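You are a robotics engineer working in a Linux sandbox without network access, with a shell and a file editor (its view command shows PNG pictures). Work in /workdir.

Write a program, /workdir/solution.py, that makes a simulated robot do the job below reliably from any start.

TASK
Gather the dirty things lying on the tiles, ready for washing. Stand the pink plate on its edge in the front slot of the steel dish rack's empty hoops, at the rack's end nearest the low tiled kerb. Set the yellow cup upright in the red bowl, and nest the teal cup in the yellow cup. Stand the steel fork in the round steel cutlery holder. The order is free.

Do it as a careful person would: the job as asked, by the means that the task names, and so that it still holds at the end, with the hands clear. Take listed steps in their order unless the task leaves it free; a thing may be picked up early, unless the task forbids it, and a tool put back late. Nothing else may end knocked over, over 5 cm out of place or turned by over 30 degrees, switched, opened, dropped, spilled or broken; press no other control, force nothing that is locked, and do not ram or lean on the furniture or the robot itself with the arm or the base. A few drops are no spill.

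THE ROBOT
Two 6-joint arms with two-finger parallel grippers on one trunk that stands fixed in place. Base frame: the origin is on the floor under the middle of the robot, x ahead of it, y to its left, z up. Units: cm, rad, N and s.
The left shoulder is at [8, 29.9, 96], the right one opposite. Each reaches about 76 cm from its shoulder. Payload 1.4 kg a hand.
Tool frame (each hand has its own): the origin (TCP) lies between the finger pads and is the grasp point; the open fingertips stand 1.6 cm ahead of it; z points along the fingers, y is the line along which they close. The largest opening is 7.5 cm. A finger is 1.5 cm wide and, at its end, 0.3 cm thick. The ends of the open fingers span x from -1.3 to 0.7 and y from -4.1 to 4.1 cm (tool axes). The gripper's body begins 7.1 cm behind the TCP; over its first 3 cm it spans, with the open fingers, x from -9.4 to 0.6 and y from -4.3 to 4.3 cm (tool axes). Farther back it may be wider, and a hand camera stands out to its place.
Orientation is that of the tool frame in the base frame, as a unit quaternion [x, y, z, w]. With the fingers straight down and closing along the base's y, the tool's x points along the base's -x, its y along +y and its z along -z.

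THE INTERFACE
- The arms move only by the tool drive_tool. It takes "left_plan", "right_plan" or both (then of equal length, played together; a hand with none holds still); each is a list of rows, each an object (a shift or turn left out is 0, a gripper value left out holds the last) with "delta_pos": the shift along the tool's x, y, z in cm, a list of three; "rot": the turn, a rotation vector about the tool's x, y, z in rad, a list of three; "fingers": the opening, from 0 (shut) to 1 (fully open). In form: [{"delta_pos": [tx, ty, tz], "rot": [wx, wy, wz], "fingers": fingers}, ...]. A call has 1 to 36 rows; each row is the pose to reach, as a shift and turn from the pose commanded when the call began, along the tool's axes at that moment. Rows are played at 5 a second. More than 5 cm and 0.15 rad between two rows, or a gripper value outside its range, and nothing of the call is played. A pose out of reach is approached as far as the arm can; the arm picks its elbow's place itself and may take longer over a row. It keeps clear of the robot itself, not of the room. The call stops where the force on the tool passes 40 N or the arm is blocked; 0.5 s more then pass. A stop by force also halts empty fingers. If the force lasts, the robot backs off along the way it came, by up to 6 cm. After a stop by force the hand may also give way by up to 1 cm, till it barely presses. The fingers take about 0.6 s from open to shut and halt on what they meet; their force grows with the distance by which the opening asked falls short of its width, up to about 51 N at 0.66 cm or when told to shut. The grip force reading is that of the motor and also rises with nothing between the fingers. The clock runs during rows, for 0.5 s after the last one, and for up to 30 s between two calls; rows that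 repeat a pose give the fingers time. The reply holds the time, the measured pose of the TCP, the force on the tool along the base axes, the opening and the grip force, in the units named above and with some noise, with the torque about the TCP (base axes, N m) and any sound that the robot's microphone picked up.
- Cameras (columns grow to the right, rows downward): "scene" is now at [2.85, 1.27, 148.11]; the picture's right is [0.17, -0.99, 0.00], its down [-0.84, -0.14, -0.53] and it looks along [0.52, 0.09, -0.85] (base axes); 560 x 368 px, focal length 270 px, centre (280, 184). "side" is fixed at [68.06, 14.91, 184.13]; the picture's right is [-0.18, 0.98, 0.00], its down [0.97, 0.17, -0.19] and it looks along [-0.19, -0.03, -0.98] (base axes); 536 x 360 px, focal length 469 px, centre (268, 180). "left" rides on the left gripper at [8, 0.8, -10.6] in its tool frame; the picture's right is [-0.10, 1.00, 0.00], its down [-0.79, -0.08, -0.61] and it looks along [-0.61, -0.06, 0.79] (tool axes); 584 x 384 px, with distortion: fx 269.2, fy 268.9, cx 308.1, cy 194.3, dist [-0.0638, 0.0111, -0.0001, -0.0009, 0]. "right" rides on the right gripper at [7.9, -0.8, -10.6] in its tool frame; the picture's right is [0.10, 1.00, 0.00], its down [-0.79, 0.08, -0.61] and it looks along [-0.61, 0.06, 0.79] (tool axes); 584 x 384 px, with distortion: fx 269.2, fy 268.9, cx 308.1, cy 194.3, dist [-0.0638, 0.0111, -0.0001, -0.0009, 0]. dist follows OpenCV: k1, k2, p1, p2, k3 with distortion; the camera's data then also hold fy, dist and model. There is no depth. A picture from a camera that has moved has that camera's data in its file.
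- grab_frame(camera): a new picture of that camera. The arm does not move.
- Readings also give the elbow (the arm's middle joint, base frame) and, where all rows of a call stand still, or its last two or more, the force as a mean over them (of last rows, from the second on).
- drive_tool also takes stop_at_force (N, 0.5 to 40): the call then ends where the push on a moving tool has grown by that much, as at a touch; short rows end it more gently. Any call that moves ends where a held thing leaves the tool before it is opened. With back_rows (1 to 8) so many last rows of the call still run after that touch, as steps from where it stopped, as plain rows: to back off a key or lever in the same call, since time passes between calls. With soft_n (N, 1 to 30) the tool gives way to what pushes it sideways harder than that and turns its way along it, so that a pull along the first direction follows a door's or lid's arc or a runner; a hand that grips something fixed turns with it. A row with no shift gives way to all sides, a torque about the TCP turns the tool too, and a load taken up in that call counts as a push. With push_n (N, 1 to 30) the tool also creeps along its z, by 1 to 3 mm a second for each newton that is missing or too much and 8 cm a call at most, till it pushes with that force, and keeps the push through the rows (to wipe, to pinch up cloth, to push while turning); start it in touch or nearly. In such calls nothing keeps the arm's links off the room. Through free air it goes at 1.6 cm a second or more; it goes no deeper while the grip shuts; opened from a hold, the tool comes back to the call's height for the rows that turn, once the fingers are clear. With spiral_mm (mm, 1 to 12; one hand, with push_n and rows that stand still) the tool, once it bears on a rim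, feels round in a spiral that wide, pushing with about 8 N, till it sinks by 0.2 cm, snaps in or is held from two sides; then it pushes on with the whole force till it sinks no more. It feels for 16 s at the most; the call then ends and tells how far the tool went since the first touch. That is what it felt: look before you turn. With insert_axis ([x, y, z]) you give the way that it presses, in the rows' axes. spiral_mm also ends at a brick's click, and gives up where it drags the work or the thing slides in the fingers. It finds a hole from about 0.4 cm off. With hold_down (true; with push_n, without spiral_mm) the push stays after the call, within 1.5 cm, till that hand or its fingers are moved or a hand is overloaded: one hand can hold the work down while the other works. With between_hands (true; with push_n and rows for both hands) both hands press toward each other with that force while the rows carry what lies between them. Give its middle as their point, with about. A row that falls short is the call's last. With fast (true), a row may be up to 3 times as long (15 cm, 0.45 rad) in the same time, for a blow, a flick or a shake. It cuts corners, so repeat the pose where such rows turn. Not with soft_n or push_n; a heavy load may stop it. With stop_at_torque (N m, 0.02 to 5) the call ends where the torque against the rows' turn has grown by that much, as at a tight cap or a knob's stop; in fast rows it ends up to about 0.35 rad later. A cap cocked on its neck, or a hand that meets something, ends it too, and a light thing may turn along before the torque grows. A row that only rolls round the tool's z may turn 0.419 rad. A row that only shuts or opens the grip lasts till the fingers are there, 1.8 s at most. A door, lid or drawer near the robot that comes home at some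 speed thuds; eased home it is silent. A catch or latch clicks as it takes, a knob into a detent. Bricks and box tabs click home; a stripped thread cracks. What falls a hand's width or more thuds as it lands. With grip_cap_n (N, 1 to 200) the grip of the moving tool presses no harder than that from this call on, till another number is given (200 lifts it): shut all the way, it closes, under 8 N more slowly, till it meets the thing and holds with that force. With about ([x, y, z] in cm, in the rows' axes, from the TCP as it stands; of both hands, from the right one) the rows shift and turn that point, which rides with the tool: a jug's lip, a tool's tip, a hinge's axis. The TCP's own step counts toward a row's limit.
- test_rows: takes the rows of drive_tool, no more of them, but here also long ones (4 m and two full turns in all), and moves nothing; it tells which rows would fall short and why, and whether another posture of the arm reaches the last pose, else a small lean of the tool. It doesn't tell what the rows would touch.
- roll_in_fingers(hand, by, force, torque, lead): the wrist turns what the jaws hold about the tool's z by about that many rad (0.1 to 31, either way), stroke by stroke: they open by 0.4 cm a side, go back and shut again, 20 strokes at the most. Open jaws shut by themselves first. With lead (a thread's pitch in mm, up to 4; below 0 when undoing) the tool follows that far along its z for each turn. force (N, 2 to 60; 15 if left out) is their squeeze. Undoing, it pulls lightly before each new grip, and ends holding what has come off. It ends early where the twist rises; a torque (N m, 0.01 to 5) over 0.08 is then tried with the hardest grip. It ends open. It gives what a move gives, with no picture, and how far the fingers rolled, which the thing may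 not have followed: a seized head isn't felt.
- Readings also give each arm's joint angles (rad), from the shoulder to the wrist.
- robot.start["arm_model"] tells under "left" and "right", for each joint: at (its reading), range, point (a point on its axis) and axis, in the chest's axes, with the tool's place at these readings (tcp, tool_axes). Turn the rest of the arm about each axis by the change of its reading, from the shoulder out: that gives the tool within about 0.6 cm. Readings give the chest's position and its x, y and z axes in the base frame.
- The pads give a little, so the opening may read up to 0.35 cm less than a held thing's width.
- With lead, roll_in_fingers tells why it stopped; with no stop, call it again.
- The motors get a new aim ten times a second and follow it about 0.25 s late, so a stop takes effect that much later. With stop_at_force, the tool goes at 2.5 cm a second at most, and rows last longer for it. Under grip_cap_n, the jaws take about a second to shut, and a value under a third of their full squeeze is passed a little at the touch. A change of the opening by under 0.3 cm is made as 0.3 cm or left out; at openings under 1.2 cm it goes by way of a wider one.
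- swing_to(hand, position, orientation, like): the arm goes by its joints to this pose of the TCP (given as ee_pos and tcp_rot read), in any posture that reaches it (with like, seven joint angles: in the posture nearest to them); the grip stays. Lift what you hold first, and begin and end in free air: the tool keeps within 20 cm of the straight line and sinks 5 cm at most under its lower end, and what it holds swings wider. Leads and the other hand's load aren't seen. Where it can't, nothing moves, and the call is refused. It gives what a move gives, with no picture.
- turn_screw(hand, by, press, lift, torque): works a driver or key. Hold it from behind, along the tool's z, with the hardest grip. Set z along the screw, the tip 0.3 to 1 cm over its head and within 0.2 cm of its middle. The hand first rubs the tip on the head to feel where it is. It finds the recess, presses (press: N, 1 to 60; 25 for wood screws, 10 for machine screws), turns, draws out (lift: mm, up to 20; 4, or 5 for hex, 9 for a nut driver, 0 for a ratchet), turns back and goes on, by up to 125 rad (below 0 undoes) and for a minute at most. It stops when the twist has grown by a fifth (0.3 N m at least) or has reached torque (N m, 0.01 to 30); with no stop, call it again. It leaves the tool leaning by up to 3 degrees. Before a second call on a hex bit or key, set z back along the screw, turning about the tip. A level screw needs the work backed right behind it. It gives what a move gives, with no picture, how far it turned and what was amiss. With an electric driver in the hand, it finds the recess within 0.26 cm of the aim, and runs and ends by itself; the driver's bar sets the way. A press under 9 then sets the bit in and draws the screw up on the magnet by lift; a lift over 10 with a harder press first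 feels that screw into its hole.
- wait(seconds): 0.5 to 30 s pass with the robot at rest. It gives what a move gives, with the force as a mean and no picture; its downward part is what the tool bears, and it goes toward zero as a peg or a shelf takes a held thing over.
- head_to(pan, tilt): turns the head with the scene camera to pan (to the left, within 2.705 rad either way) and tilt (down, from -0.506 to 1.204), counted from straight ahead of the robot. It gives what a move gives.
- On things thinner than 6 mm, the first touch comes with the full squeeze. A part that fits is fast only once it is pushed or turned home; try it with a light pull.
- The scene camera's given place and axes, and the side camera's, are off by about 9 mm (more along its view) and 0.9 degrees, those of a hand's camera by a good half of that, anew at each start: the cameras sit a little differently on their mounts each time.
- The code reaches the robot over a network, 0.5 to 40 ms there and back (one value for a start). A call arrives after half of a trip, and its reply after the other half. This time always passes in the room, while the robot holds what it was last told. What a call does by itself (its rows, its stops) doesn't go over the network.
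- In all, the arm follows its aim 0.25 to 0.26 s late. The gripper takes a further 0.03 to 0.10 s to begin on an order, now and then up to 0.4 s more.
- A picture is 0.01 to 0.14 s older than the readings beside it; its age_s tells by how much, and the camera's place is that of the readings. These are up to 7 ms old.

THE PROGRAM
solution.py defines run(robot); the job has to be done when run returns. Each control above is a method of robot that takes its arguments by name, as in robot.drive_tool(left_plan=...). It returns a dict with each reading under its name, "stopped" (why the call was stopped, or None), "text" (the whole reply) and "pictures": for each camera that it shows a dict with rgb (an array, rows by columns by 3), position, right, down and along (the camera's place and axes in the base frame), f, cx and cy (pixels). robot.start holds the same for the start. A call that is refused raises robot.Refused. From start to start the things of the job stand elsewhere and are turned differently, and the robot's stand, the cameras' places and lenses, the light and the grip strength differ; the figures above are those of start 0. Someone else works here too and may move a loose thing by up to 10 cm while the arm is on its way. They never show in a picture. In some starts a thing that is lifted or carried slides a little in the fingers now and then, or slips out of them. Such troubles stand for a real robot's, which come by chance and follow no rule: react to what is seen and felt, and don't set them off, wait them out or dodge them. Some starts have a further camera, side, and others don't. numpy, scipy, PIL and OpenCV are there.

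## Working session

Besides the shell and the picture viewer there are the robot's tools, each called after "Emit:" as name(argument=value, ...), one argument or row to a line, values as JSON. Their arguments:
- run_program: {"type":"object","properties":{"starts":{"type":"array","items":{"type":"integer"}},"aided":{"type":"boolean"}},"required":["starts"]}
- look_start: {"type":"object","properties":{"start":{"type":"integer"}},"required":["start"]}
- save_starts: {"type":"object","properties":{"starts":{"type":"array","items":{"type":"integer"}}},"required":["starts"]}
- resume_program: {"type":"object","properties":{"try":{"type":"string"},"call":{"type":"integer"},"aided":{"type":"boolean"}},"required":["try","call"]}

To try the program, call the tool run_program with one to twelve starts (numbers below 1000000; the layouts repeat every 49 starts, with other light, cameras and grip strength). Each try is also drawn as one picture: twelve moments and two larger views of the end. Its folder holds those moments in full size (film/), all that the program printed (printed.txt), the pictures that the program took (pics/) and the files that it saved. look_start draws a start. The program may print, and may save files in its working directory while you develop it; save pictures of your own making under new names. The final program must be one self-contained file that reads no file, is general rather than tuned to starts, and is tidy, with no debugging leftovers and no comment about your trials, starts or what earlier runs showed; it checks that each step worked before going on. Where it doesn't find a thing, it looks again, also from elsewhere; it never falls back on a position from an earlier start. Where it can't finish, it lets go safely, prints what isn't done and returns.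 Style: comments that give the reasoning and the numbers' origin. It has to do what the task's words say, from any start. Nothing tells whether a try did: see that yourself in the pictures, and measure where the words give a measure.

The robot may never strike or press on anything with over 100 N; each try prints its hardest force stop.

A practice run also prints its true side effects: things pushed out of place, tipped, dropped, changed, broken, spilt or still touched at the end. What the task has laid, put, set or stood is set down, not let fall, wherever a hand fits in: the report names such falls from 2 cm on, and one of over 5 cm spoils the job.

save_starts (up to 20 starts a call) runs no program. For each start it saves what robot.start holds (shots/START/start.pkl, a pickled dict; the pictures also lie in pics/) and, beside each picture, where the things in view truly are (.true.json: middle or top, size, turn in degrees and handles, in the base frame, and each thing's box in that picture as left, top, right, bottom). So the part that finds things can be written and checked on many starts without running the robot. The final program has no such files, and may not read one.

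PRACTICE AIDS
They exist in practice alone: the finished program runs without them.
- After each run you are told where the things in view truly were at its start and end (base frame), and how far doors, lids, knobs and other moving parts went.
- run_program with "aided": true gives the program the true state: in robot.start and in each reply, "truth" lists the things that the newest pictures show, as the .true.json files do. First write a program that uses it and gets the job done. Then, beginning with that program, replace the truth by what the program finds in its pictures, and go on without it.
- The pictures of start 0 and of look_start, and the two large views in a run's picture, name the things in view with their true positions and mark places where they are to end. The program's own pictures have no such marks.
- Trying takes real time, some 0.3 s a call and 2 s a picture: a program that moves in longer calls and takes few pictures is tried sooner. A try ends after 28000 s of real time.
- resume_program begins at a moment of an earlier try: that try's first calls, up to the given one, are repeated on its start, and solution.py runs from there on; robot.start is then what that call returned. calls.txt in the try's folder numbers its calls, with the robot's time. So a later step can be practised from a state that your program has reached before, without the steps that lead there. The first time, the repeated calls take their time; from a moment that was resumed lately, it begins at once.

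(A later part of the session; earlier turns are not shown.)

```bash
cd /workdir && cat src/p4_space.py src/p5_arm.py
```

```text
# --------------------------------------------------------------------------------------------
# Free space. The robot and its load are clouds of spheres (x, y, z, radius); the room is made
# of boxes and upright cylinders.
# --------------------------------------------------------------------------------------------
FIXED_BOXES = np.array([                       # x from, to; y from, to; z from, to
    (-200, 200, -200, 200, 0, TILES),          # the counter's level
    (37, 200, -200, 200, 0, 250),              # back wall
    (-200, 200, -200, -95, 0, 250),            # side wall
    (-60, 37, -95, -72, 0, 106),               # ledge along it
    (-60, 37, -95, -80, 0, 135),               # what stands on the ledge
    (-50, -39, -90, -64, 108, 123),            # tap with its lever
    (-31, 37, 24, 33, 0, 80),                  # kerb
    (-11.5, 30, -62, 9.5, 0, RAIL_TOP + 0.3),  # rack up to its rails
    (-12, 0, -7, 13, 0, 78),                   # slab under the rack's foot
    (-21, -10, -35, -27, 0, 77.1),             # scouring sponge
    (2.4, 30, -9, 9, 0, 95),                   # hoops behind the slot
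    (-3.6, -2.2, -6, 6, 0, 94.8),              # the first hoop, its top
    (-3.6, -2.2, -9, 9, 0, 92.5),              # and its flanks
    (-6, 30, -62, -9.5, 0, 104),               # dishes in the rack
    (28, 37, -64, 11, 0, 125),                 # the rack's tall back
    (-16, -6, -21, -15, 90, 98),               # a pan's handle sticking out of the rack
    (-30, -12, -64, -55, 0, 98),               # handle of the wok turner
    (-55, -17, -70, -56, 84, 89)], float)      # the pot's handles
FIXED_CYLINDERS = [(-36, -63, 14.8, 88)]       # x, y, radius, top: the wash pot
OWN_BOXES = np.array([(-10, 17, -44, 44, 0, 90), (-12, 3, -7, 7, 0, 160)], float)   # shelf and mast

FINGER_SPHERES = np.array([                    # y counted outward from the pad
    (-0.15, 0.15, 1.15, 0.5), (-0.7, 0.3, -0.3, 1.0), (-0.6, 0.7, -2.5, 1.1), (-3.0, 0.3, -2.5, 1.0),
    (-0.8, 1.3, -5.0, 1.5), (-3.5, 0.8, -5.0, 1.5), (-6.0, 0.3, -5.0, 1.0),
    (-1.0, 1.8, -7.5, 1.6), (-4.4, 1.5, -7.5, 1.8), (-7.8, 1.0, -7.5, 1.6)])
HAND_SPHERES = np.array(
    [(x, y, -8.8, 1.9) for x in (-7.7, -4.4, -1.1) for y in (-2.7, 0, 2.7)]        # the jaws' slide
    + [(-4.4, 0, -12.5, 3.6), (-4.4, 0, -16.6, 4.0)]                               # the motors
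    + [(2.0, 0, -12.0, 1.8), (5.2, 0, -12.0, 1.8), (8.7, 0, -11.7, 2.8)])          # the camera
LINK_SPHERES = (
    np.array([(0, 0, 11, 4.5), (0, 0, 18, 5.0), (0, 0, 26, 6.5)]),                 # upper arm
    np.array([(-5, 0, 2, 6.0), (-6, 0, 9, 4.5), (-6, 0, 15, 4.2), (-6, 0, 20, 4.2), (-6, 0, 24.5, 4.5)]),
    np.array([(0, 0, 3.5, 4.0), (6, 0, 0, 4.0), (4.5, 0, 4.5, 3.5)]))              # wrist link


def hand_spheres(gap):
    finger = FINGER_SPHERES + (0, gap / 2, 0, 0)
    return np.vstack([finger, finger * (1, -1, 1, 1), HAND_SPHERES])


def carry_spheres(pose, spheres):
    return np.column_stack([carry(pose, spheres[:, :3]), spheres[:, 3]])


def box_gaps(spheres, boxes):
    beyond = np.maximum(boxes[:, 0::2] - spheres[:, None, :3], spheres[:, None, :3] - boxes[:, 1::2])
    outside = np.linalg.norm(np.maximum(beyond, 0), axis=2) + np.minimum(beyond.max(2), 0)
    return outside - spheres[:, 3:]


def cylinder_gaps(spheres, cylinders):
    cylinders = np.asarray(cylinders, float)
    aside = np.linalg.norm(spheres[:, None, :2] - cylinders[:, :2], axis=2) - cylinders[:, 2]
    above = spheres[:, 2:3] - cylinders[:, 3]
    outside = np.hypot(np.maximum(aside, 0), np.maximum(above, 0))
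    return outside + np.minimum(np.maximum(aside, above), 0) - spheres[:, 3:]


def sphere_gaps(spheres, others):
    return np.linalg.norm(spheres[:, None, :3] - others[:, :3], axis=2) - spheres[:, 3:] - others[:, 3]


# --------------------------------------------------------------------------------------------
# An arm: where it truly is, and how it gets elsewhere
# --------------------------------------------------------------------------------------------
# The readings are off by an offset at each joint (most at the wrist), by a shift of the arm's
# foot, by a small turn of the hand camera about the fingertips and by the shoulder's sag under
# the outstretched arm. Their usual sizes, from comparing hand pictures with readings:
ARM_ERRORS = np.r_[np.array([0.9, 0.9, 0.9, 2.7, 2.2, 2.7]) * DEG, 1.2, 1.0, 0.6, [0.3 * DEG] * 3, 0.6 * DEG]
USUAL_SAG = 1.4 * DEG
PICTURE_NOISE = np.diag([0.12] * 3 + [0.3 * DEG] * 3) ** 2     # what those errors leave unexplained
LEAST_SLACK = 0.07                             # the robot itself keeps 0.05 rad off the joints' ends


def true_joints(q, errors):
    outreach = math.sin(q[1]) + 0.6 * math.sin(q[1] + q[2] - FOREARM_KINK) - 0.9   # the shoulder's load
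    return q + errors[:6] + (0, (USUAL_SAG + errors[12]) * outreach, 0, 0, 0, 0)


class Arm:
    def __init__(self, place, name):
        self.place, self.name, self.side = place, name, 1 if name == "left" else -1
        self.errors, self.doubt = np.zeros(len(ARM_ERRORS)), np.diag(ARM_ERRORS ** 2)
        self.thing, self.held = None, None     # what the hand holds, and its pose in the tool frame
        view = View(place.reading["pictures"][name])
        self.stated_eye = inverse(forward(self.side, self.q)) @ view.pose
        self.eye, _ = fit_hand_camera(view.at(self.stated_eye), self.gap)

    @property
    def q(self):
        return np.delete(self.place.reading[self.name + "_joint angles"], 2)   # the third is fixed

    @property
    def gap(self):
        return self.place.reading[self.name + "_finger_gap"]

    def tool(self, q=None, errors=None):
        """The tool's true pose in the room at the joint readings q."""
        q, errors = self.q if q is None else q, self.errors if errors is None else errors
        return self.place.base @ shift(*errors[6:9]) @ forward(self.side, true_joints(q, errors))

    def posture(self, tool):
        """The joint readings at which the tool truly has this pose; None if out of reach."""
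        q = backward(self.side, inverse(self.place.base @ shift(*self.errors[6:9])) @ tool)
        return None if q is None else 2 * q - true_joints(q, self.errors)

    def camera(self, q):
        """The hand camera's pose, how it changes with the errors, and its covariance."""
        def pose(errors):
            return self.tool(q, errors) @ twist(np.r_[0, 0, 0, errors[9:12]]) @ self.eye

        back = inverse(pose(self.errors))
        slope = jacobian(lambda errors: untwist(back @ pose(errors)), self.errors)
        return inverse(back), slope, slope @ self.doubt @ slope.T + PICTURE_NOISE

    def look(self):
        """Takes a hand picture. Its tile joints place it, and correct the arm's errors as well."""
        view = View(self.place.robot.grab_frame(camera=self.name)["pictures"][self.name])
        q = backward(self.side, view.pose @ inverse(self.stated_eye))
        pose, slope, prior = self.camera(self.q if q is None else q)
        view = view.at(pose)
        # Joints are only found within 3 cm, so try several starts while the wrist is still unsure.
        variances, ways = np.linalg.eigh(prior[3:, 3:])
        spans = [(0, -1.5, 1.5) if variance > DEG ** 2 else (0,) for variance in variances]
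        spread = prior[:, 3:] @ ways / np.sqrt(variances)
        fits = [register(view, prior, spread @ span) for span in itertools.product(*spans)]
        x, posterior, agreeing = max(fits, key=lambda fit: fit[2])
        if agreeing >= 4 and x @ np.linalg.solve(prior, x) < 40:
            gain = self.doubt @ slope.T @ np.linalg.inv(prior)       # a Kalman filter's update
            self.errors = self.errors + gain @ x
            self.doubt = self.doubt - gain @ (prior - posterior) @ gain.T
            view = view.at(view.pose @ twist(x))
        return view

    def unsureness(self, q, after=None):
        """Standard deviation (cm) of the fingertips' place at q, now or after a look from a posture."""
        doubt = self.doubt
        if after is not None:
            _, slope, prior = self.camera(after)
            doubt = doubt - doubt @ slope.T @ np.linalg.solve(prior + PICTURE_NOISE, slope @ doubt)
        slope = jacobian(lambda errors: self.tool(q, errors)[:3, 3], self.errors)
        return math.sqrt(np.trace(slope @ doubt @ slope.T))

    # ---- free space ----

    def spheres(self, q=None, gap=None, loaded=True):
        """The hand's spheres with its load, and the links' spheres, in the room."""
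        foot = self.place.base @ shift(*self.errors[6:9])
        *frames, tool = links(self.side, true_joints(self.q if q is None else q, self.errors))
        hand = hand_spheres(self.gap if gap is None else gap)
        if self.thing and loaded:
            hand = np.vstack([hand, carry_spheres(self.held, self.thing.spheres)])
        return (carry_spheres(foot @ tool, hand),
                np.vstack([carry_spheres(foot @ f, s) for f, s in zip(frames, LINK_SPHERES)]))

    def clearance(self, q, obstacles, gap=None, loaded=True):
        boxes, cylinders, others = obstacles
        hand, arm = self.spheres(q, gap, loaded)
        both = np.vstack([hand, arm])
        return min(box_gaps(both, boxes).min(), cylinder_gaps(both, cylinders).min(),
                   sphere_gaps(both, others).min(),
                   box_gaps(carry_spheres(inverse(self.place.base), hand), OWN_BOXES).min(),
                   sphere_gaps(hand, arm[:4]).min() + 2)    # the arm's own shape is known better

    def steps(self, start, end, length=3.2):
        """Postures after start up to end, turning all joints evenly; a row allows 5 cm, 0.15 rad."""
        count = 1
        while True:
            path = [start + (end - start) * k / count for k in range(count + 1)]
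            poses = [forward(self.side, q) for q in path]
            worst = max(max(d / length, a / (0.035 * length))
                        for d, a in map(apart, poses, poses[1:]))
            if worst <= 1:
                return path[1:]
            count = max(count + 1, math.ceil(count * worst))

    def route(self, start, end, obstacles, gap=None):
        """The shortest free way between two postures on a map of others; None if there is none."""
        tight = [(self.tool(q)[:3, 3], self.clearance(q, obstacles, gap)) for q in (start, end)]

        def free(q):
            # 2.5 cm covers the soft arm's lag; near a tighter start or end, less has to do.
            at = self.tool(q)[:3, 3]
            return self.clearance(q, obstacles, gap) > min(
                2.5, *(room - 0.2 + 0.15 * np.linalg.norm(at - point) for point, room in tight))

        if all(map(free, self.steps(start, end))):
            return self.steps(start, end)
        line = [start + (end - start) * k for k in (0, 0.25, 0.5, 0.75, 1)]
        stops = [self.posture(shift(z=up) @ self.tool(q)) for q in line for up in (2, 4, 7, 11, 16, 22)]
        stops += [self.posture(self.tool(q) @ shift(z=-back)) for q in (start, end) for back in (3, 7)]
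        random = np.random.default_rng(0)
        stops += [q + random.normal(size=6) * width for q in line for width in np.linspace(0.08, 0.7, 90)]
        stops = np.array([start, end] + [q for q in stops if slack(q) > LEAST_SLACK and free(q)])
        places = np.column_stack([[self.tool(q)[:3, 3] for q in stops], 15 * stops])
        lengths = np.linalg.norm(places[:, None] - places, axis=2) + 1
        legs = {}                              # only the legs of a shortest way get checked
        while len(legs) < 1500:
            total, before = dijkstra(lengths, indices=0, return_predecessors=True)
            if total[1] == math.inf:
                break
            path, b = [], 1
            while b:
                a = before[b]
                if (a, b) not in legs:
                    leg = self.steps(stops[a], stops[b])
                    legs[a, b] = leg if all(map(free, leg[len(leg) // 2:] + leg[:len(leg) // 2])) else None
                if legs[a, b] is None:
                    lengths[a, b] = lengths[b, a] = math.inf
                    break
                path, b = legs[a, b] + path, a
            else:
                return path
        return None

    # ---- moving ----

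    def play(self, path, gap=None, **options):
        """Drives through postures. Rows count from the last command, which is near the reading."""
        while path:
            here = inverse(forward(self.side, self.q))
            rows = []
            for q in path[:36]:
                six = untwist(here @ forward(self.side, q))
                if rows and np.linalg.norm(six[3:]) > 2.8:           # a rotation vector flips at pi
                    break
                rows.append({"delta_pos": six[:3].tolist(), "rot": six[3:].tolist()})
                if gap is not None:
                    rows[-1]["fingers"] = gap / FULL_GAP
            path = path[len(rows):]
            self.place.note(self.place.robot.drive_tool(**{self.name + "_plan": rows}, **options))
            if self.place.reading["stopped"]:
                raise Trouble(f"the {self.name} arm was stopped: {self.place.reading['stopped']}")
            if path:
                path = self.steps(self.q, path[0]) + path[1:]

    def fingers(self, gap, **options):
        rows = [{"fingers": gap / FULL_GAP}] * 2
        self.place.note(self.place.robot.drive_tool(**{self.name + "_plan": rows}, **options))

    def travel(self, goal, gap=None):
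        """Goes through free space to a posture."""
        if goal is None:
            raise Trouble(f"the {self.name} arm cannot reach")
        path = self.route(self.q, goal, self.place.obstacles(self), max(self.gap, gap or 0))
        if path is None:
            raise Trouble(f"the {self.name} arm has no free way")
        self.play(path, gap)

    def glide(self, goal, step=1.2, within=None):
        """Moves the tool straight to a pose.

        With within (cm) it goes on till the joints' friction is made up for, which is for free
        air only. Without, it is one move, and a touch presses with just 6 N for each cm too far.
        """
        for _ in range(4):
            distance, angle = apart(self.tool(), goal)
            count = max(1, math.ceil(max(distance / step, angle / (0.04 * step))))
            path = [self.posture(pose) for pose in between(self.tool(), goal, count)]
            if any(q is None for q in path):
                raise Trouble(f"the {self.name} arm cannot reach")
            self.play(path)
            distance, angle = apart(self.tool(), goal)
            if within is None or max(distance, 8 * angle) < within:
                return

    def lower(self, goal, press=0.3):
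        """Comes down to a pose in which something rests; returns how far above it that ended."""
        for _ in range(2):
            self.glide(shift(z=-press) @ goal, step=0.8)
            above = self.tool()[2, 3] - goal[2, 3]
            if above < 0.3:
                break
        return above
```

```bash
cd /workdir && cat src/p6_job.py; cat dev/dbg.py dev/lib.py dev/t_v.py
```

```text
# --------------------------------------------------------------------------------------------
# Knowing the place: where the things are, where they belong, and from where to see them
# --------------------------------------------------------------------------------------------
WORK_MIDDLE = np.array([-35.0, -12.0, TILES])
YELLOW_SEAT, TEAL_SEAT = 76.0, 80.5            # the bowl's floor; the taper stops a cup 4.5 cm higher
UNKNOWN_THINGS = (COUNTER_EDGE, -10, -52, 24, 0, HOLDER_TOP + 0.5)   # all of them fit under this box
LOOKOUTS = [(-48, -22), (-48, 8), (-28, 5), (-30, -30), (-48, -40), (-36, -12)]   # cover the tiles


def pointing(heading, pitch, roll=0.0):
    """A tool orientation: fingers down, raised by pitch toward the heading, then rolled."""
    return turn(2, heading) @ turn(1, -pitch) @ FINGERS_DOWN @ turn(2, roll)


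def in_slot(x, lean, up=0.0, spin=0.0):
    """The plate on edge, hollow side to the front and leaning that way; spin turns it in itself.

    Its rim rests at x on the two rails, 7.9 cm to each side and thus 7.2 cm below its middle.
    """
    return (shift(x, -0.3, RAIL_TOP - 0.1 + up) @ turn(1, -lean) @ shift(z=7.2)
            @ turn(1, -math.pi / 2) @ shift(z=-3.3) @ turn(2, spin))


class Workplace:
    def __init__(self, robot):
        self.robot, self.reading = robot, robot.start
        self.base = None                       # the robot's base in the room frame
        self.plate = Round("pink plate", PLATE_RINGS, (-55, -10), 0.24, PLATE_SPHERES)
        self.bowl = Round("red bowl", BOWL_RINGS, (-10, 22), 0.45)
        self.yellow = Round("yellow cup", CUP_RINGS, (26, 65), 0.42, CUP_SPHERES)
        self.teal = Round("teal cup", CUP_RINGS, (160, 205), 0.28, CUP_SPHERES)
        self.holder = Round("cutlery holder", HOLDER_RINGS)
        self.fork = Thing("fork", FORK_POINTS, FORK_SPHERES)
        self.things = [self.bowl, self.teal, self.yellow, self.plate, self.holder, self.fork]
        self.placed = set()                    # the things last seen where they belong
        self.doubtful = set()                  # those that may have fallen over
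        self.searching = True                  # while so, something unseen may be anywhere
        self.arms = [Arm(self, "left"), Arm(self, "right")]

    def note(self, reply):
        self.reading = reply

    def obstacles(self, arm, ignore=(), hollow=()):
        """Boxes, cylinders and spheres to keep clear of; the hand may reach into hollow things."""
        boxes = np.vstack([FIXED_BOXES, UNKNOWN_THINGS]) if self.searching else FIXED_BOXES
        cylinders, spheres = list(FIXED_CYLINDERS), list(self.arms[arm is self.arms[0]].spheres())
        for thing in self.things:
            if thing.pose is None or thing in ignore or thing is arm.thing:
                continue
            points = carry(thing.pose, thing.points)
            if thing is self.fork:
                spheres.append(carry_spheres(thing.pose, thing.spheres))
            elif thing in hollow:
                spheres.append(np.column_stack([points, np.full(len(points), 0.2)]))
            else:
                middle = (points.min(0) + points.max(0))[:2] / 2
                cylinders.append((*middle, np.linalg.norm(points[:, :2] - middle, axis=1).max(),
                                  points[:, 2].max()))
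        return boxes, np.array(cylinders), np.vstack(spheres)

    # ---- the head camera ----

    def set_base(self, view, camera):
        """Takes the stand from a head picture; the counter is level, so only its turn counts."""
        stand = camera @ inverse(view.pose)
        x, y, _ = carry(inverse(stand), WORK_MIDDLE)
        self.base = shift(*WORK_MIDDLE[:2]) @ turn(2, math.atan2(stand[1, 0], stand[0, 0])) @ shift(-x, -y)
        self.scene_correction = inverse(self.base @ view.pose) @ camera

    def find_room(self):
        view = View(self.reading["pictures"]["scene"])
        pan = self.reading["head pan, tilt"][0]
        for aside in (0, 0.5, -0.5, None):
            camera, match = locate_room(view)
            if match > 0.12:                   # 0.15 with half of the hoops hidden, 0.3 with all
                self.set_base(view, camera)
                x, y, z = carry(inverse(self.base), WORK_MIDDLE + (8, 0, 0)) - (0, 0, 148)
                self.note(self.robot.head_to(pan=math.atan2(y, x), tilt=math.atan2(-z, math.hypot(x, y))))
                return
            if aside is not None:
                self.note(self.robot.head_to(pan=pan + aside, tilt=0.8))
                view = View(self.robot.grab_frame(camera="scene")["pictures"]["scene"])
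        raise Trouble("the dish rack is not in sight")

    def overview(self):
        view = View(self.robot.grab_frame(camera="scene")["pictures"]["scene"])
        view = view.at(self.base @ view.pose @ self.scene_correction)
        x, _, agreeing = register(view, np.diag([0.4] * 3 + [0.4 * DEG] * 3) ** 2)
        return view.at(view.pose @ twist(x)) if agreeing >= 8 else view

    # ---- the hand cameras ----

    def park(self, arm):
        """Folds an arm that is over the tiles out to its own side, as far as the room allows."""
        hand, _ = arm.spheres()
        if hand[:, 1].max() < -44 or hand[:, 1].min() > 40:
            return
        obstacles = self.obstacles(arm)
        postures = [np.array([-yaw * DEG, lean, 1.65 - lean, 1.45, math.pi / 2, 0])
                    for yaw in range(70, -21, -10) for lean in (-0.1, -0.3)]
        goal = max(postures, key=lambda q: min(arm.clearance(q, obstacles), 5))
        if np.abs(arm.q - goal).max() > 0.1:
            arm.travel(goal)

    def viewpoints(self, arm, target):
        """Free postures from which the hand camera sees the target past the fingers, with costs."""
        obstacles, found = self.obstacles(arm), []
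        x, y, _ = target - carry(self.base, (6, 30 * arm.side, 0))
        sight = arm.eye[:3, :3] @ unit((0, -0.3, 1))         # the picture's free upper half
        for distance, pitch, swing, roll in itertools.product(
                (28, 34, 42), (-15, 0, 15, 30, 45), (0, -35, 35), (0, -70, 70)):
            pose = (shift(*target) @ pointing(math.atan2(y, x) + swing * DEG, pitch * DEG, roll * DEG)
                    @ shift(*-(arm.eye[:3, 3] + distance * sight)))
            q = arm.posture(pose)
            if slack(q) > 0.15 and arm.clearance(q, obstacles) > 5:
                steep = math.acos(-(pose[:3, :3] @ sight)[2])
                found.append((distance / 10 + 3 * steep + abs(swing) / 50 + abs(roll) / 80, q))
        return sorted(found, key=lambda f: f[0])

    def calibrate(self, arm, poses):
        """Shows the tile joints to the hand camera until the fingertips' place in these poses is known."""
        postures = [arm.posture(pose) for pose in poses]
        for target in ((-36, -12), (-32, -6), (-40, -22), (-36, -12), (-42, -6)):
            worst = max(postures, key=arm.unsureness)
            if arm.unsureness(worst) < 0.28:
                return
            choices = self.viewpoints(arm, np.array([*target, TILES]))[:40]
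            if choices:
                arm.travel(min(choices, key=lambda c: arm.unsureness(worst, after=c[1]) + c[0] / 60)[1])
                arm.look()
        if max(map(arm.unsureness, postures)) > 0.7:
            raise Trouble(f"the {arm.name} hand camera finds no tile joints")

    def look_at(self, spot, earlier=()):
        """A hand picture of a spot on the tiles, from another side than the earlier ones."""
        target = np.array([*spot, TILES + 3])

        def cost(choice):
            cost, arm, q = choice
            sight = unit((arm.tool(q) @ arm.eye)[:3, 3] - target)
            return cost + sum(10 * max(0, sight @ unit(view.pose[:3, 3] - target) - 0.7) for view in earlier)

        choices = [(cost, arm, q) for arm in self.arms for cost, q in self.viewpoints(arm, target)]
        if not choices:
            return None
        _, arm, q = min(choices, key=cost)
        self.park(self.arms[arm is self.arms[0]])
        self.calibrate(arm, [arm.tool(q)])
        arm.travel(q)
        return arm.look()

    # ---- finding the things ----

    def goal(self, thing):
        """Where a round thing belongs, if it has such a place."""
        if thing is self.plate:
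            return in_slot(-0.5, 0)
        if thing is not self.bowl and self.bowl.pose is not None:
            return shift(*self.bowl.pose[:2, 3], YELLOW_SEAT if thing is self.yellow else TEAL_SEAT)
        return None

    def in_place(self, thing):
        goal = self.goal(thing)
        if goal is None:
            return False
        off = np.abs(carry(thing.pose, thing.middle) - carry(goal, thing.middle))
        tilt = math.acos(min(1, thing.pose[:3, 2] @ goal[:3, 2]))
        return np.all(off < (2.8, 2.8, 2.2)) and tilt < (25 if thing is self.plate else 14) * DEG

    def see(self, views, thing):
        """The thing's pose if the views show it clearly enough, else None."""
        if thing is self.holder:
            pose, score = max(map(search_holder, views), key=lambda fit: fit[1])
            return pose if score > 0.42 else None                    # other rings stay under 0.4
        if thing is self.fork:
            pose, score = max((search_fork(view, self.things[:-1]) for view in views), key=lambda fit: fit[1])
            return pose if score > 0.17 else None
        goal, spots = self.goal(thing), colour_spots(views, thing)
        if thing is self.yellow and self.teal in self.placed:
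            return goal                        # mostly hidden, but nothing else holds the teal cup there
        fits = [best_fit(views, thing, [shift(*spot, TILES) for spot in spots], SLIDING)]
        if goal is not None:
            fits.append(fit_outline(views, thing, goal, LOOSE if thing is self.plate else SLIDING / 2))
        pose, share = max(fits, key=lambda fit: fit[1])
        if len(views) == 1:
            return pose if share > 0.45 and thing not in self.doubtful else None
        # One outline can be that of a standing or of a lying thing; those from several sides cannot.
        odd, odd_share = best_fit(views, thing, [p for spot in spots[:2] for p in tumbled(thing, spot)], LOOSE)
        if odd_share > max(1.2, 1.2 * share):
            return odd
        return pose if share > (1.2 if thing in self.doubtful else 0.6) else None

    def survey(self):
        """Finds all things anew: with the head, and what that leaves open with the hands."""
        self.searching = True
        for arm in self.arms:
            self.park(arm)
        views = [self.overview()]
        for thing in self.things:
            if thing is self.fork and thing in self.placed:
                continue
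            pose = self.see(views[:1], thing)
            spots = [] if thing.pose is None else [thing.pose[:2, 3]]
            spots += LOOKOUTS
            for count in range(len(spots) + 3):
                if pose is not None or not spots:
                    break
                hints = colour_spots(views, thing) if thing not in (self.holder, self.fork) else []
                view = self.look_at(hints[0] if hints and count < 3 else spots.pop(0), views)
                if view is not None:
                    views.append(view)
                    pose = self.see(views, thing)
            thing.pose = pose
            self.placed.discard(thing)
            if pose is not None and thing not in (self.holder, self.fork) and self.in_place(thing):
                self.placed.add(thing)
        self.doubtful.clear()
        for arm in self.arms:
            self.park(arm)
        self.searching = False


# ---- experiment helpers ----
import pickle, time, traceback
np.set_printoptions(precision=2,suppress=True,linewidth=170)
_log=open('log.txt','w'); _views=[]
def log(*a): print(*a,file=_log,flush=True)
_print=print
def print(*a,**k):
    _print(*a,**k)
    if 'file' not in k: log('PRINT',*a)
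def desc(P):
    return f"{P[:3,3]} z-axis {P[:3,2]} tilt {math.degrees(math.acos(max(-1,min(1,P[2,2])))):.1f}"
def _save(name,v,T,gap,place):
    d=dict(v.__dict__); d.pop('grey'); d.pop('hsv')
    with open('views.pkl','ab') as f: pickle.dump((name,d,T,gap,{t.name:t.pose for t in place.things},[(a.thing and a.thing.name,a.held,a.tool()) for a in place.arms]),f)
    _views.append(name); return len(_views)-1
_look=Arm.look
def _look2(self):
    v=_look(self); k=_save(self.name,v,self.tool(),self.gap,self.place); log('  look',k,self.name,'sd %.2f'%self.unsureness(self.q)); return v
Arm.look=_look2
_ov=Workplace.overview
def _ov2(self):
    v=_ov(self); log('  overview',_save('scene',v,None,None,self)); return v
Workplace.overview=_ov2
def _notes(r): return [l for l in r['text'].split('\n') if any(w in l.lower() for w in('reach','sound','heard','thud','micro','left the'))] or ''
_play=Arm.play
def _play2(self,path,*a,**k):
    goal=self.tool(path[-1]); n=len(path)
    try: _play(self,path,*a,**k)
    finally:
        r=self.place.reading; T=self.tool()
        log(f"   t={r['t']:.1f} {self.name} {n} rows at",T[:3,3],'err',T[:3,3]-goal[:3,3],'%.1f deg'%(apart(T,goal)[1]/DEG),'F',np.array(r[self.name+'_force']),'gap',self.gap,r[self.name+'_grasp_force'],'slack %.2f'%slack(self.q),r['stopped'] or '',_notes(r))
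Arm.play=_play2
_fing=Arm.fingers
def _fing2(self,gap,**k):
    _fing(self,gap,**k); r=self.place.reading; log(f"   t={r['t']:.1f} fingers",gap,'->',self.gap,r[self.name+'_grasp_force'],self.tool()[:3,3],'F',np.array(r[self.name+'_force']),r['stopped'] or '',_notes(r))
Arm.fingers=_fing2
def _wrap(cls,name,after=None):
    f=getattr(cls,name)
    def g(self,*a,**k):
        t0=time.process_time(); log(f'>{name}',*[getattr(x,'name','') for x in a])
        try: r=f(self,*a,**k)
        except Trouble as t: log(f'!{name}:',t); raise
        if after: after(self,r,*a)
        if time.process_time()-t0>3: log(f'<{name} cpu {time.process_time()-t0:.0f}s')
        return r
    setattr(cls,name,g)
def _sv(self,r):
    for t in self.things: log('    ',t.name,None if t.pose is None else (t.pose[:3,3].round(1).tolist(),round(math.atan2(t.pose[1,0],t.pose[0,0])/DEG),round(math.acos(min(1,t.pose[2,2]))/DEG)),'PLACED' if t in self.placed else '')
_wrap(Workplace,'survey',_sv)
for _n in 'calibrate look_at move_fork draw_plate tip_up set_yellow nest_teal rack_plate stand_fork reach_for lift let_go back_out recover'.split(): _wrap(Job,_n)
_wrap(Job,'refit',lambda s,r,v,t:log('     ->',t.pose[:3,3],round(math.atan2(t.pose[1,0],t.pose[0,0])/DEG)))
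_wrap(Job,'look_in_hand',lambda s,r,a:log('     held',untwist(a.held)[:3],a.held[:3,2],a.held[:3,0]))
_run=run
_last={}
_NAMES=('pink plate','red bowl','yellow cup','teal cup','fork','steel spoon holder')
def tlog(job,*names,r=None):
    r=r or job.robot.grab_frame(camera='side')
    for t in r.get('truth',[]):
        if t['name'] in (names or _NAMES) and 'centre' in t:
            c=carry(job.base,t['centre']); key=(*np.round(c*2),t.get('tilt'))
            if names or _last.get(t['name'])!=key:
                _last[t['name']]=key
                est=''
                for a in job.arms:
                    if a.thing and a.thing.name==t['name']:
                        P=a.tool()@a.held; est=f'  IN HAND est-true {carry(P,getattr(a.thing,"middle",(0,0,1.1)))-c} est tilt {math.acos(P[2,2])/DEG:.0f}'
                log('      TRUE',t['name'],c,'tilt',t.get('tilt'),'yaw %.0f'%(t.get('yaw',0)+math.atan2(job.base[1,0],job.base[0,0])/DEG),t.get('foot_top_z'),est)
_init=Workplace.__init__
class _Spy:
    def __init__(s,robot,job): s.r=robot; s.job=job
    def __getattr__(s,n): return getattr(s.r,n)
    def grab_frame(s,camera):
        r=s.r.grab_frame(camera=camera)
        if s.job.base is not None and camera!='side': tlog(s.job,r=r)
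        return r
def _init2(self,robot): _init(self,_Spy(robot,self))
Workplace.__init__=_init2
def run(robot):
    try: _run(robot)
    except BaseException: log(traceback.format_exc()); raise
import sys,pickle,glob,json,time,os
sys.path.insert(0,'/workdir/dev')
for f in sorted(glob.glob('/workdir/src/p[0-9]*.py')): exec(compile(open(f).read(),f,'exec'))
np.set_printoptions(precision=2,suppress=True,linewidth=170)
def load(i):
    s=pickle.load(open(f'/workdir/shots/{i}/start.pkl','rb'))
    T={}
    for f in glob.glob(f'/workdir/shots/{i}/pics/*.true.json'):
        for t in json.load(open(f))['things']: T[t['name']]=t
    return s,T
def trueroom(T):
    t=T['left front plate slot']; return inverse(shift(t['top'][0],t['top'][1])@turn(2,math.radians(t['yaw']+90)))
_C=None
def regview(i,cam='scene'):
    global _C
    if _C is None: _C=pickle.load(open('/workdir/dev/cams.pkl','rb'))
    s,T=load(i); c=_C[(i,cam)]; G=shift(*c.t); G[:3,:3]=c.R
    return View(s['pictures'][cam]).at(G)
def views(run):
    out=[]; f=open(glob.glob(f'/workdir/runs/{run}*/views.pkl')[0],'rb')
    while True:
        try: L=pickle.load(f)
        except EOFError: return out
        for n,d,T,g,*more in (L if isinstance(L,list) else [L]):
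            v=View.__new__(View); v.__dict__=d; v.toolpose=T; v.gap=g; v.cam=n; v.more=more
            v.grey=np.log(cv2.cvtColor(v.rgb,cv2.COLOR_RGB2GRAY).astype(np.float32)+12); v.hsv=cv2.split(cv2.cvtColor(v.rgb.astype(np.float32),cv2.COLOR_RGB2HSV)); out.append(v)
def mk():
    return dict(plate=Round("pink plate", PLATE_RINGS, (-55, -10), 0.24),bowl=Round("red bowl", BOWL_RINGS, (-10, 22), 0.45),yellow=Round("yellow cup", CUP_RINGS, (26, 65), 0.42),teal=Round("teal cup", CUP_RINGS, (160, 205), 0.28))
def overlay(v,items,text=''):
    im=v.rgb.copy()
    for th,P in items:
        if th.hues:
            cs,_=cv2.findContours(th.coloured(v),cv2.RETR_LIST,cv2.CHAIN_APPROX_NONE); cv2.drawContours(im,cs,-1,(0,0,255),1)
        if P is not None:
            cs,_=cv2.findContours(convex_mask(v,carry(P,th.points)),cv2.RETR_LIST,cv2.CHAIN_APPROX_NONE); cv2.drawContours(im,cs,-1,(0,255,0),1)
    cv2.putText(im,text,(5,15),0,.5,(255,255,0),1); return im
def sheet(ims,cols=3,out='/workdir/m0.png',size=(584,384)):
    ims=[cv2.resize(i,size) if i.shape[1::-1]!=size else i for i in ims]
    while len(ims)%cols: ims.append(ims[0]*0)
    cv2.imwrite(out,np.vstack([np.hstack(ims[k:k+cols]) for k in range(0,len(ims),cols)])[...,::-1])
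from lib import *
def allthings():
    T=mk(); T['holder']=Round("cutlery holder",HOLDER_RINGS); T['fork']=Thing('fork',FORK_POINTS); T['fork'].hues=None
    return {t.name:t for t in T.values()}
def show(run,ks,cols=3,marks=True):
    V=views(run); TH=allthings(); ims=[]
    for k in ks:
        v=V[k]; im=v.rgb.copy()
        if marks:
            P=dict(v.more[0])
            for n,h,T in v.more[1]:
                if n: P[n]=T@h
            for n,p in P.items():
                if p is not None:
                    cs,_=cv2.findContours(convex_mask(v,carry(p,TH[n].points)),cv2.RETR_LIST,cv2.CHAIN_APPROX_NONE); cv2.drawContours(im,cs,-1,(0,255,0),1)
        cv2.putText(im,f'{k} {v.cam}',(5,15),0,.5,(255,255,0),1); ims.append(im)
    sheet(ims,cols)
if __name__=='__main__': show(sys.argv[1],[int(a) for a in sys.argv[2:]],3 if len(sys.argv)>6 else 2)
```

```bash
cd /workdir && cat src/p7_steps.py
```

```text
# --------------------------------------------------------------------------------------------
# The job
# --------------------------------------------------------------------------------------------
class Grip:
    """Tool poses in a thing's frame: to look at it from, to start the last bit from, to hold it."""

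    def __init__(self, hover, near, hold, opening, force, widths):
        self.hover, self.near, self.hold = hover, near, hold
        self.opening, self.force, self.widths = opening, force, widths


def cup_grip(azimuth, sense, pitch):
    """A pinch of the wall, 2.4 cm below the rim; the cup is too wide to be taken from outside."""
    hold = turn(2, azimuth) @ shift(3.5, 0, 7.2) @ pointing(sense * math.pi / 2, pitch)
    return Grip(shift(z=5.5) @ hold, shift(z=3.2) @ hold, hold, 4.0, 25, (0.2, 1.1))


def plate_grip(azimuth, roll, depth=4.0):
    """A bite along the wall, which slopes by 27 degrees. Only a deep one keeps the plate's angle."""
    rim = (turn(2, azimuth) @ shift(10.7, 0, 3.2) @ pointing(math.pi, (90 - 27) * DEG)
           @ shift(x=-0.3) @ turn(2, roll) @ shift(z=-1.6))
    return Grip(shift(z=2.5) @ rim @ shift(z=-3), rim @ shift(z=-1.2), rim @ shift(z=depth), 3.0, 200, (0.5, 1.5))


def fork_grip(x, facing, tilt, aside):
    """A pinch at x along the fork with the tips on the tiles, tilted along and across it."""
    hold = (shift(x, 0, 0.2) @ turn(0, aside) @ pointing(0, tilt, math.pi if facing > 0 else 0)
            @ shift(z=-1.5))
    # The hand camera sees what is less than 6 cm to its side of the fingers.
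    unseen = carry(inverse(shift(z=7) @ hold), fork_points(np.array([-9.0, 9.0])))[:, 0].max() - 6
    hover = shift(facing * max(0, unseen) / math.cos(tilt), 0, 7) @ hold
    return Grip(hover, shift(z=2) @ hold, hold, 3.2, 200, (0.12, 1.5))


def slot_way(lean, spin):
    """The plate's poses from above the hoops down to the rails, a good cm clear of both hoops."""
    x = 0.5 + 0.06 * (lean / DEG - 35)
    return [in_slot(x - 0.26 * up, lean, up, spin) for up in (11.5, 7, 2.5, 0)]


def in_holder(azimuth, lean, roll):
    """The fork in the holder's frame, tines on the floor and leaning just short of the rim."""
    foot, neck = fork_points(np.array([9.7, -1.5]))
    way = neck - foot
    upright = turn(1, math.atan2(way[2], way[0]) - math.pi / 2) @ shift(*-foot)
    x = min(1.5, 2.8 - (HOLDER_TOP - HOLDER_FLOOR) * math.tan(lean))
    return turn(2, azimuth) @ shift(x, 0, HOLDER_FLOOR - TILES) @ turn(1, lean) @ turn(2, roll) @ upright


def least(options):
    """The option, a tuple that begins with its effort, that takes the least."""
    return min(options, key=lambda option: option[0], default=(math.inf,))


def easiest(options, thing):
    effort, *best = least(options)
    if effort == math.inf:
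        raise Trouble(f"no arm can take the {thing.name} and bring it to its place")
    return best


class Job(Workplace):
    def __init__(self, robot):
        super().__init__(robot)
        self.tried = []                        # (arm, tool pose) of each grip that was begun
        self.origin = None                     # the tool's pose where the thing in hand was taken

    # ---- choosing ----

    def effort(self, arm, poses, obstacles, gap):
        """Grows as poses come close to the arm's limits or to obstacles; infinite beyond them."""
        postures = list(itertools.takewhile(lambda q: slack(q) > LEAST_SLACK, map(arm.posture, poses)))
        if len(postures) < len(poses):
            return math.inf
        reach = min(map(slack, postures)) - LEAST_SLACK
        room = min(arm.clearance(q, obstacles, gap, loaded=False) for q in postures)
        return 0.1 / min(reach, 0.5) + 1.5 / min(room, 4) if room > 0 else math.inf

    def taking(self, arm, pose, grip, obstacles):
        """The effort of a grip on a thing at this pose; one like a grip that went wrong counts for more."""
        hold = pose @ grip.hold
        if slack(arm.posture(hold)) <= LEAST_SLACK:
            return math.inf
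        again = sum(other is arm and np.all(np.less(apart(old, hold), (4, 0.6))) for other, old in self.tried)
        poses = [pose @ grip.hover, pose @ grip.near, shift(z=2) @ hold, shift(z=5) @ hold]
        return self.effort(arm, poses, obstacles, grip.opening) + 0.4 * again

    def has_room(self, thing, pose):
        """Whether a thing can lie there, on the open tiles and 2 cm from everything else."""
        spheres = carry_spheres(pose, thing.spheres)
        boxes, cylinders, others = self.obstacles(self.arms[0], (thing,))
        return (spheres[:, 0].min() > COUNTER_EDGE + 3
                and min(box_gaps(spheres, boxes[1:]).min(), cylinder_gaps(spheres, cylinders).min(),
                        sphere_gaps(spheres, others).min()) > 2)

    # ---- taking and letting go ----

    def refit(self, view, thing):
        """Places a thing as the hand camera sees it, so that what is left of the arm's error cancels."""
        if thing is self.fork:
            pose, score = search_fork(view, self.things[:-1])
            seen = score > 0.22
        elif thing is self.holder:
            pose, score = search_holder(view)
            seen = score > 0.35
        else:
            pose, share = fit_outline([view], thing, thing.pose, np.array([1.5, 1.5, 0.4, 0, 0, 0.2]))
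            seen = share > 0.25
        if not seen or np.any(np.greater(apart(pose, thing.pose), (2.5, 0.3))):
            raise Trouble(f"the {thing.name} is not where it was")
        thing.pose = pose

    def reach_for(self, arm, thing, grip):
        self.tried.append((arm, thing.pose @ grip.hold))
        arm.travel(arm.posture(thing.pose @ grip.hover), gap=grip.opening)
        self.refit(arm.look(), thing)
        arm.glide(thing.pose @ grip.near, within=0.25)

    def close(self, arm, grip):
        arm.fingers(0, grip_cap_n=grip.force)
        return grip.widths[0] < arm.gap < grip.widths[1]

    def lift(self, arm, thing, held):
        self.origin = arm.tool()
        arm.thing, arm.held = thing, held
        arm.glide(shift(z=5) @ self.origin)
        self.check_hand(arm)

    def check_hand(self, arm):
        if arm.gap < 0.15:
            raise Trouble(f"the {arm.thing.name} has slipped from the fingers")

    def look_in_hand(self, arm):
        """Measures how the round thing in hand sits now; it may have slid."""
        view = arm.look()
        pose, share = fit_outline([view], arm.thing, arm.tool() @ arm.held, LOOSE / 2)
        if share < 0.3:
            raise Trouble(f"the {arm.thing.name} does not sit in the fingers as it should")
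        arm.held = inverse(arm.tool()) @ pose
        return view

    def let_go(self, arm, opening):
        arm.thing.pose = arm.tool() @ arm.held
        arm.fingers(opening)
        arm.thing = None

    def back_out(self, arm):
        """Draws the open fingers straight back, clear of what they were around."""
        for length in (6, 4):
            goal = arm.tool() @ shift(z=-length)
            if slack(arm.posture(goal)) > 0.05:
                return arm.glide(goal, within=0.8)
        arm.glide(shift(z=5) @ arm.tool(), within=0.8)

    def recover(self):
        """After trouble: puts back what is still in hand and gets the fingers clear."""
        for arm in self.arms:
            if arm.thing and arm.gap > 0.15:
                lowest = carry(self.origin @ arm.held, arm.thing.points)[:, 2].min()
                rest = shift(z=TILES - lowest) @ self.origin
                arm.travel(arm.posture(shift(z=4) @ rest))
                arm.lower(rest)
            arm.thing = None
            if arm.gap < 2.5:
                arm.fingers(3)
            if arm.tool()[2, 3] < HOLDER_TOP + 3 and on_counter(arm.tool()[:2, 3]):
                self.back_out(arm)

    # ---- the steps ----

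    def set_cup(self, cup, container, rise):
        """Sets a cup into a container, where it comes to stand that much higher than the container."""
        seat = shift(*container.pose[:3, 3] + UP * rise)
        above = container.height + 3 - rise
        options = []
        for arm, sense, pitch in itertools.product(self.arms, (1, -1), (20, 10, 30, 42)):
            here = self.obstacles(arm, (cup,), hollow=(self.bowl, self.plate))
            there = self.obstacles(arm, (cup, self.yellow), hollow=(self.bowl,))
            grips = [cup_grip(a * DEG, sense, pitch * DEG) for a in range(0, 360, 15)]
            takes = [self.taking(arm, cup.pose, grip, here) for grip in grips]
            puts = [self.effort(arm, [seat @ grip.hold, shift(z=above) @ seat @ grip.hold,
                                      seat @ grip.hold @ shift(z=-6)], there, 3) for grip in grips]
            options.append((min(takes) + min(puts) + abs(pitch - 20) / 50,
                            arm, grips[np.argmin(takes)], grips[np.argmin(puts)]))
        arm, grip, put = easiest(options, cup)
        spin = put.hold @ inverse(grip.hold)

        self.calibrate(arm, [cup.pose @ grip.hold, seat @ put.hold])
        self.reach_for(arm, cup, grip)
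        arm.glide(cup.pose @ grip.hold)
        if not self.close(arm, grip):
            raise Trouble(f"the fingers missed the {cup.name}'s wall")
        self.lift(arm, cup, inverse(grip.hold))

        arm.travel(arm.posture(shift(z=above) @ seat @ put.hold))
        self.check_hand(arm)
        self.refit(self.look_in_hand(arm), container)
        axis = container.pose[:3, 2]
        seat = twist(np.r_[container.pose[:3, 3] + axis * rise, np.cross(UP, axis)])
        goal = seat @ spin @ inverse(arm.held)
        arm.glide(shift(z=1.5 if container is self.bowl else 4.3) @ goal, within=0.2)
        if arm.lower(goal) > 1.5:
            raise Trouble(f"the {cup.name} does not go down into the {container.name}")
        self.let_go(arm, 2.5)
        self.back_out(arm)

    def set_yellow(self):
        self.set_cup(self.yellow, self.bowl, YELLOW_SEAT - TILES)

    def nest_teal(self):
        if self.yellow not in self.placed:
            raise Trouble("the yellow cup is not in the bowl yet")
        self.set_cup(self.teal, self.yellow, TEAL_SEAT - YELLOW_SEAT)

    def push_poses(self, arm, tool, spin):
        """Tool poses in which the lower fingertip tips the released plate upright; None if too far."""
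        tip = np.array([0, -math.copysign(2.25, tool[2, 1]), 1.6])
        start, end = carry(tool, tip), carry(in_slot(-0.5, 3 * DEG, 0, spin), (8.3, 0, 2.7))
        for pitch in range(0, 41, 5):          # a flatter hand reaches farther
            poses = [shift(*start + (end - start) * k + UP * math.sin(k * math.pi))
                     @ turn(1, -pitch * DEG * k) @ shift(*-start) @ tool for k in (0.25, 0.5, 0.75, 1)]
            if min(slack(arm.posture(pose)) for pose in poses) > LEAST_SLACK + 0.02:
                return poses
        return None

    def slot_options(self, arm, held):
        """Efforts of standing the plate in the slot with each lean and spin."""
        obstacles = self.obstacles(arm, (self.plate,))
        for lean, spin in itertools.product((35, 40, 45), range(-40, 41, 10)):
            poses = [pose @ inverse(held) for pose in slot_way(lean * DEG, spin * DEG)]
            effort = self.effort(arm, poses, obstacles, 4.5)
            if effort < math.inf and self.push_poses(arm, poses[-1], spin * DEG):
                yield effort + (lean - 35) / 10 + abs(spin) / 60, lean * DEG, spin * DEG

    def plate_options(self, pose, slots):
        """Efforts of taking the plate at this pose and racking it, with the slot's options given."""
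        for effort, arm, roll, lean, spin in slots:
            obstacles = self.obstacles(arm, (self.plate,))
            for azimuth in range(0, 360, 10):
                grip = plate_grip(azimuth * DEG, roll)
                yield effort + self.taking(arm, pose, grip, obstacles), arm, grip, lean, spin

    def draw_plate(self, slots, limit):
        """Draws a hemmed-in plate by its inner wall to where it takes less effort than the limit."""
        plate, options = self.plate, []
        for heading, length in itertools.product(range(0, 360, 30), (6, 11, 16, 21)):
            way = turn(2, heading * DEG)[:3, 0]
            goal = shift(*way * length) @ plate.pose
            if all(self.has_room(plate, pose) for pose in between(plate.pose, goal, 4)[1:]):
                effort = least(self.plate_options(goal, slots))[0] + length / 25
                # The tips meet the wall 6.3 cm from the middle; there it is too low to tip the plate.
                tips = [shift(*carry(pose, (0, 0, 1.0)) + way * ahead) for pose, ahead in ((plate.pose, 0), (goal, 6))]
                for arm, swing, pitch in itertools.product(self.arms, range(0, 360, 45), (0, 15)):
                    start, end = (tip @ pointing(swing * DEG, pitch * DEG) @ shift(z=-1.6) for tip in tips)
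                    grip = Grip(shift(z=7) @ start, shift(z=3) @ start, start, 0, None, None)
                    if effort < limit:
                        poses = [grip.hover, shift(z=2) @ start, shift(z=2) @ end, shift(z=6) @ end]
                        more = self.effort(arm, poses, self.obstacles(arm, (plate,)), 0)
                        options.append((effort + more, arm, grip, end))
        if least(options)[0] == math.inf:
            return False
        arm, grip, end = easiest(options, plate)
        self.calibrate(arm, [grip.hold])
        arm.travel(arm.posture(grip.hover), gap=0)
        self.refit(arm.look(), plate)
        arm.glide(grip.near, within=0.3)
        arm.glide(grip.hold, within=0.3)
        arm.glide(end, step=0.8)
        arm.glide(shift(z=6) @ arm.tool())
        plate.pose = shift(*(end - grip.hold)[:3, 3] - 6 * unit((end - grip.hold)[:3, 3])) @ plate.pose
        return True

    def rack_plate(self):
        """The rack is too far for a hand from above, so the plate goes in leaning and is then tipped up."""
        plate, slots = self.plate, []
        for arm, roll in itertools.product(self.arms, (math.pi / 2, -math.pi / 2)):
            effort, *how = least(self.slot_options(arm, inverse(plate_grip(0, roll).hold)))
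            if effort < math.inf:
                slots.append((effort, arm, roll, *how))
        best = least(self.plate_options(plate.pose, slots))
        if best[0] > 4.5 and self.draw_plate(slots, best[0] - 1.5):
            return
        arm, grip, lean, spin = easiest([best], plate)
        held = inverse(grip.hold) @ turn(2, math.atan2(grip.hold[1, 3], grip.hold[0, 3]))   # x toward the bite

        self.calibrate(arm, [plate.pose @ grip.hold, slot_way(lean, spin)[-1] @ inverse(held)])
        self.reach_for(arm, plate, grip)
        for deeper in (0, 0.5, 1.0):
            arm.glide(plate.pose @ grip.hold @ shift(z=deeper), step=0.8)
            if self.close(arm, grip):
                break
            arm.fingers(grip.opening)
        else:
            raise Trouble("the fingers get no firm bite on the plate")
        self.lift(arm, plate, held)

        self.look_in_hand(arm)
        lean, spin = easiest(self.slot_options(arm, arm.held), plate)
        arm.travel(arm.posture(slot_way(lean, spin)[0] @ inverse(arm.held)))
        self.check_hand(arm)
        self.look_in_hand(arm)
        lean, spin = easiest(self.slot_options(arm, arm.held), plate)
        *way, rest = [pose @ inverse(arm.held) for pose in slot_way(lean, spin)]
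        for pose in way:
            arm.glide(pose, step=0.8, within=0.35)
        if arm.lower(rest) > 1.5:
            raise Trouble("the plate does not go down between the hoops")
        arm.fingers(2.0)
        self.let_go(arm, 4.5)
        self.tip_up(arm, rest, spin)

    def tip_up(self, arm, rest, spin):
        plate = self.plate
        poses = self.push_poses(arm, arm.tool(), spin) or self.push_poses(arm, rest, spin)
        for pose in poses:
            arm.glide(pose, step=0.6)
        arm.glide(poses[-1])
        plate.pose = in_slot(-0.5, 0)
        self.back_out(arm)

    def holder_options(self, arm, grip):
        """Efforts of standing the fork in the holder with each direction, lean and roll."""
        obstacles = self.obstacles(arm, (self.fork,), hollow=(self.holder,))
        for azimuth, lean, roll in itertools.product(range(0, 360, 20), (18, 28), (0, -35, 35)):
            inside = in_holder(azimuth * DEG, lean * DEG, roll * DEG)
            rest = self.holder.pose @ inside @ grip.hold
            effort = self.effort(arm, [rest, shift(z=14) @ rest, rest @ shift(z=-4)], obstacles, 3)
            yield effort + (lean - 18) / 50 + abs(roll) / 100, inside

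    def fork_options(self, pose, stands):
        """Efforts of taking the fork at this pose and standing it, with the holder's options given."""
        obstacles = {arm: self.obstacles(arm, (self.fork,)) for arm in self.arms}
        for effort, arm, grip, inside in stands:
            yield effort + self.taking(arm, pose, grip, obstacles[arm]), arm, grip, inside

    def take_fork(self, arm, grip):
        self.reach_for(arm, self.fork, grip)
        arm.lower(self.fork.pose @ grip.hold, press=0.6)     # the tips must touch the tiles
        if not self.close(arm, grip):
            raise Trouble("the fingers missed the fork")
        self.lift(arm, self.fork, inverse(grip.hold))

    def move_fork(self, stands, limit):
        """Takes an awkwardly lying fork anyhow, and lays it where it takes less effort than the limit."""
        fork, takes, spots = self.fork, [], []
        for arm in self.arms:
            obstacles = self.obstacles(arm, (fork,))
            for x, facing, tilt, aside in itertools.product(
                    (-8, -4.5, -2, 0.5, 7), (1, -1), range(-30, 31, 15), (0, -20, 20, -35, 35)):
                grip = fork_grip(x, facing, tilt * DEG, aside * DEG)
                takes.append((self.taking(arm, fork.pose, grip, obstacles)
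                              + abs(aside) / 25 + (abs(x + 2) / 8) ** 2, arm, grip))
        for x, y, yaw in itertools.product((-44, -36, -28), (-22, -12, -2), range(0, 360, 30)):
            spot = shift(x, y, TILES) @ turn(2, yaw * DEG)
            if self.has_room(fork, spot):
                spots.append((least(self.fork_options(spot, sorted(stands, key=lambda s: s[0])[:6]))[0], spot))
        options = []
        for effort, arm, grip in sorted(takes, key=lambda take: take[0])[:25]:
            obstacles = self.obstacles(arm, (fork,))
            options += [(effort + later + self.taking(arm, spot, grip, obstacles) + apart(spot, fork.pose)[0] / 40,
                         arm, grip, spot) for later, spot in spots if later < limit and effort < math.inf]
        if least(options)[0] == math.inf:
            return False
        arm, grip, spot = easiest(options, fork)
        self.calibrate(arm, [fork.pose @ grip.hold])
        self.take_fork(arm, grip)
        arm.travel(arm.posture(shift(z=4) @ spot @ grip.hold))
        arm.lower(spot @ grip.hold)
        self.let_go(arm, grip.opening)
        self.back_out(arm)
        return True

    def stand_fork(self):
        """Held near the handle's end with the camera toward the tines, it leaves the hand room at the rim."""
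        fork, stands = self.fork, []
        for arm, tilt, aside in itertools.product(self.arms, range(-10, 31, 10), (0, -20, 20)):
            grip = fork_grip(-5, 1, tilt * DEG, aside * DEG)
            effort, inside = least(self.holder_options(arm, grip))
            if effort < math.inf:
                stands.append((effort + abs(aside) / 25, arm, grip, inside))
        best = least(self.fork_options(fork.pose, stands))
        if best[0] > 4 and self.move_fork(stands, best[0] - 1):
            return
        arm, grip, inside = easiest([best], fork)

        self.calibrate(arm, [fork.pose @ grip.hold, self.holder.pose @ inside @ grip.hold])
        self.take_fork(arm, grip)
        arm.travel(arm.posture(shift(z=14) @ self.holder.pose @ inside @ grip.hold))
        self.check_hand(arm)
        pose = self.see([self.overview()], self.holder)
        if pose is not None and apart(pose, self.holder.pose)[0] > 1.5:
            raise Trouble("the cutlery holder is not where it was")
        rest = self.holder.pose @ inside @ inverse(arm.held)
        arm.glide(shift(z=12.5) @ rest, within=0.5)
        arm.glide(shift(z=2.5) @ rest)
        if arm.lower(rest) > 3:
            raise Trouble("the fork does not go down into the holder")
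        self.let_go(arm, 3.0)
        self.back_out(arm)
        self.placed.add(fork)

    def work(self):
        """Returns what is left undone."""
        steps = {self.yellow: (self.set_yellow, self.bowl), self.teal: (self.nest_teal, self.yellow),
                 self.plate: (self.rack_plate, self.plate), self.fork: (self.stand_fork, self.holder)}
        attempts = dict.fromkeys(steps, 0)
        self.find_room()
        while True:
            self.survey()
            ready = [thing for thing, (_, needed) in steps.items() if thing not in self.placed
                     and thing.pose is not None and needed.pose is not None and attempts[thing] < 5]
            if not ready:
                return [thing.name for thing in steps if thing not in self.placed]
            thing = min(ready, key=lambda thing: attempts[thing] // 3)
            attempts[thing] += 1
            try:
                steps[thing][0]()
            except Trouble as trouble:
                print(f"{thing.name}: {trouble}")
                self.doubtful.add(thing)
                self.recover()


def run(robot):
    undone = Job(robot).work()
    print("Not done: " + ", ".join(undone) if undone else "All four things are in their places.")
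```

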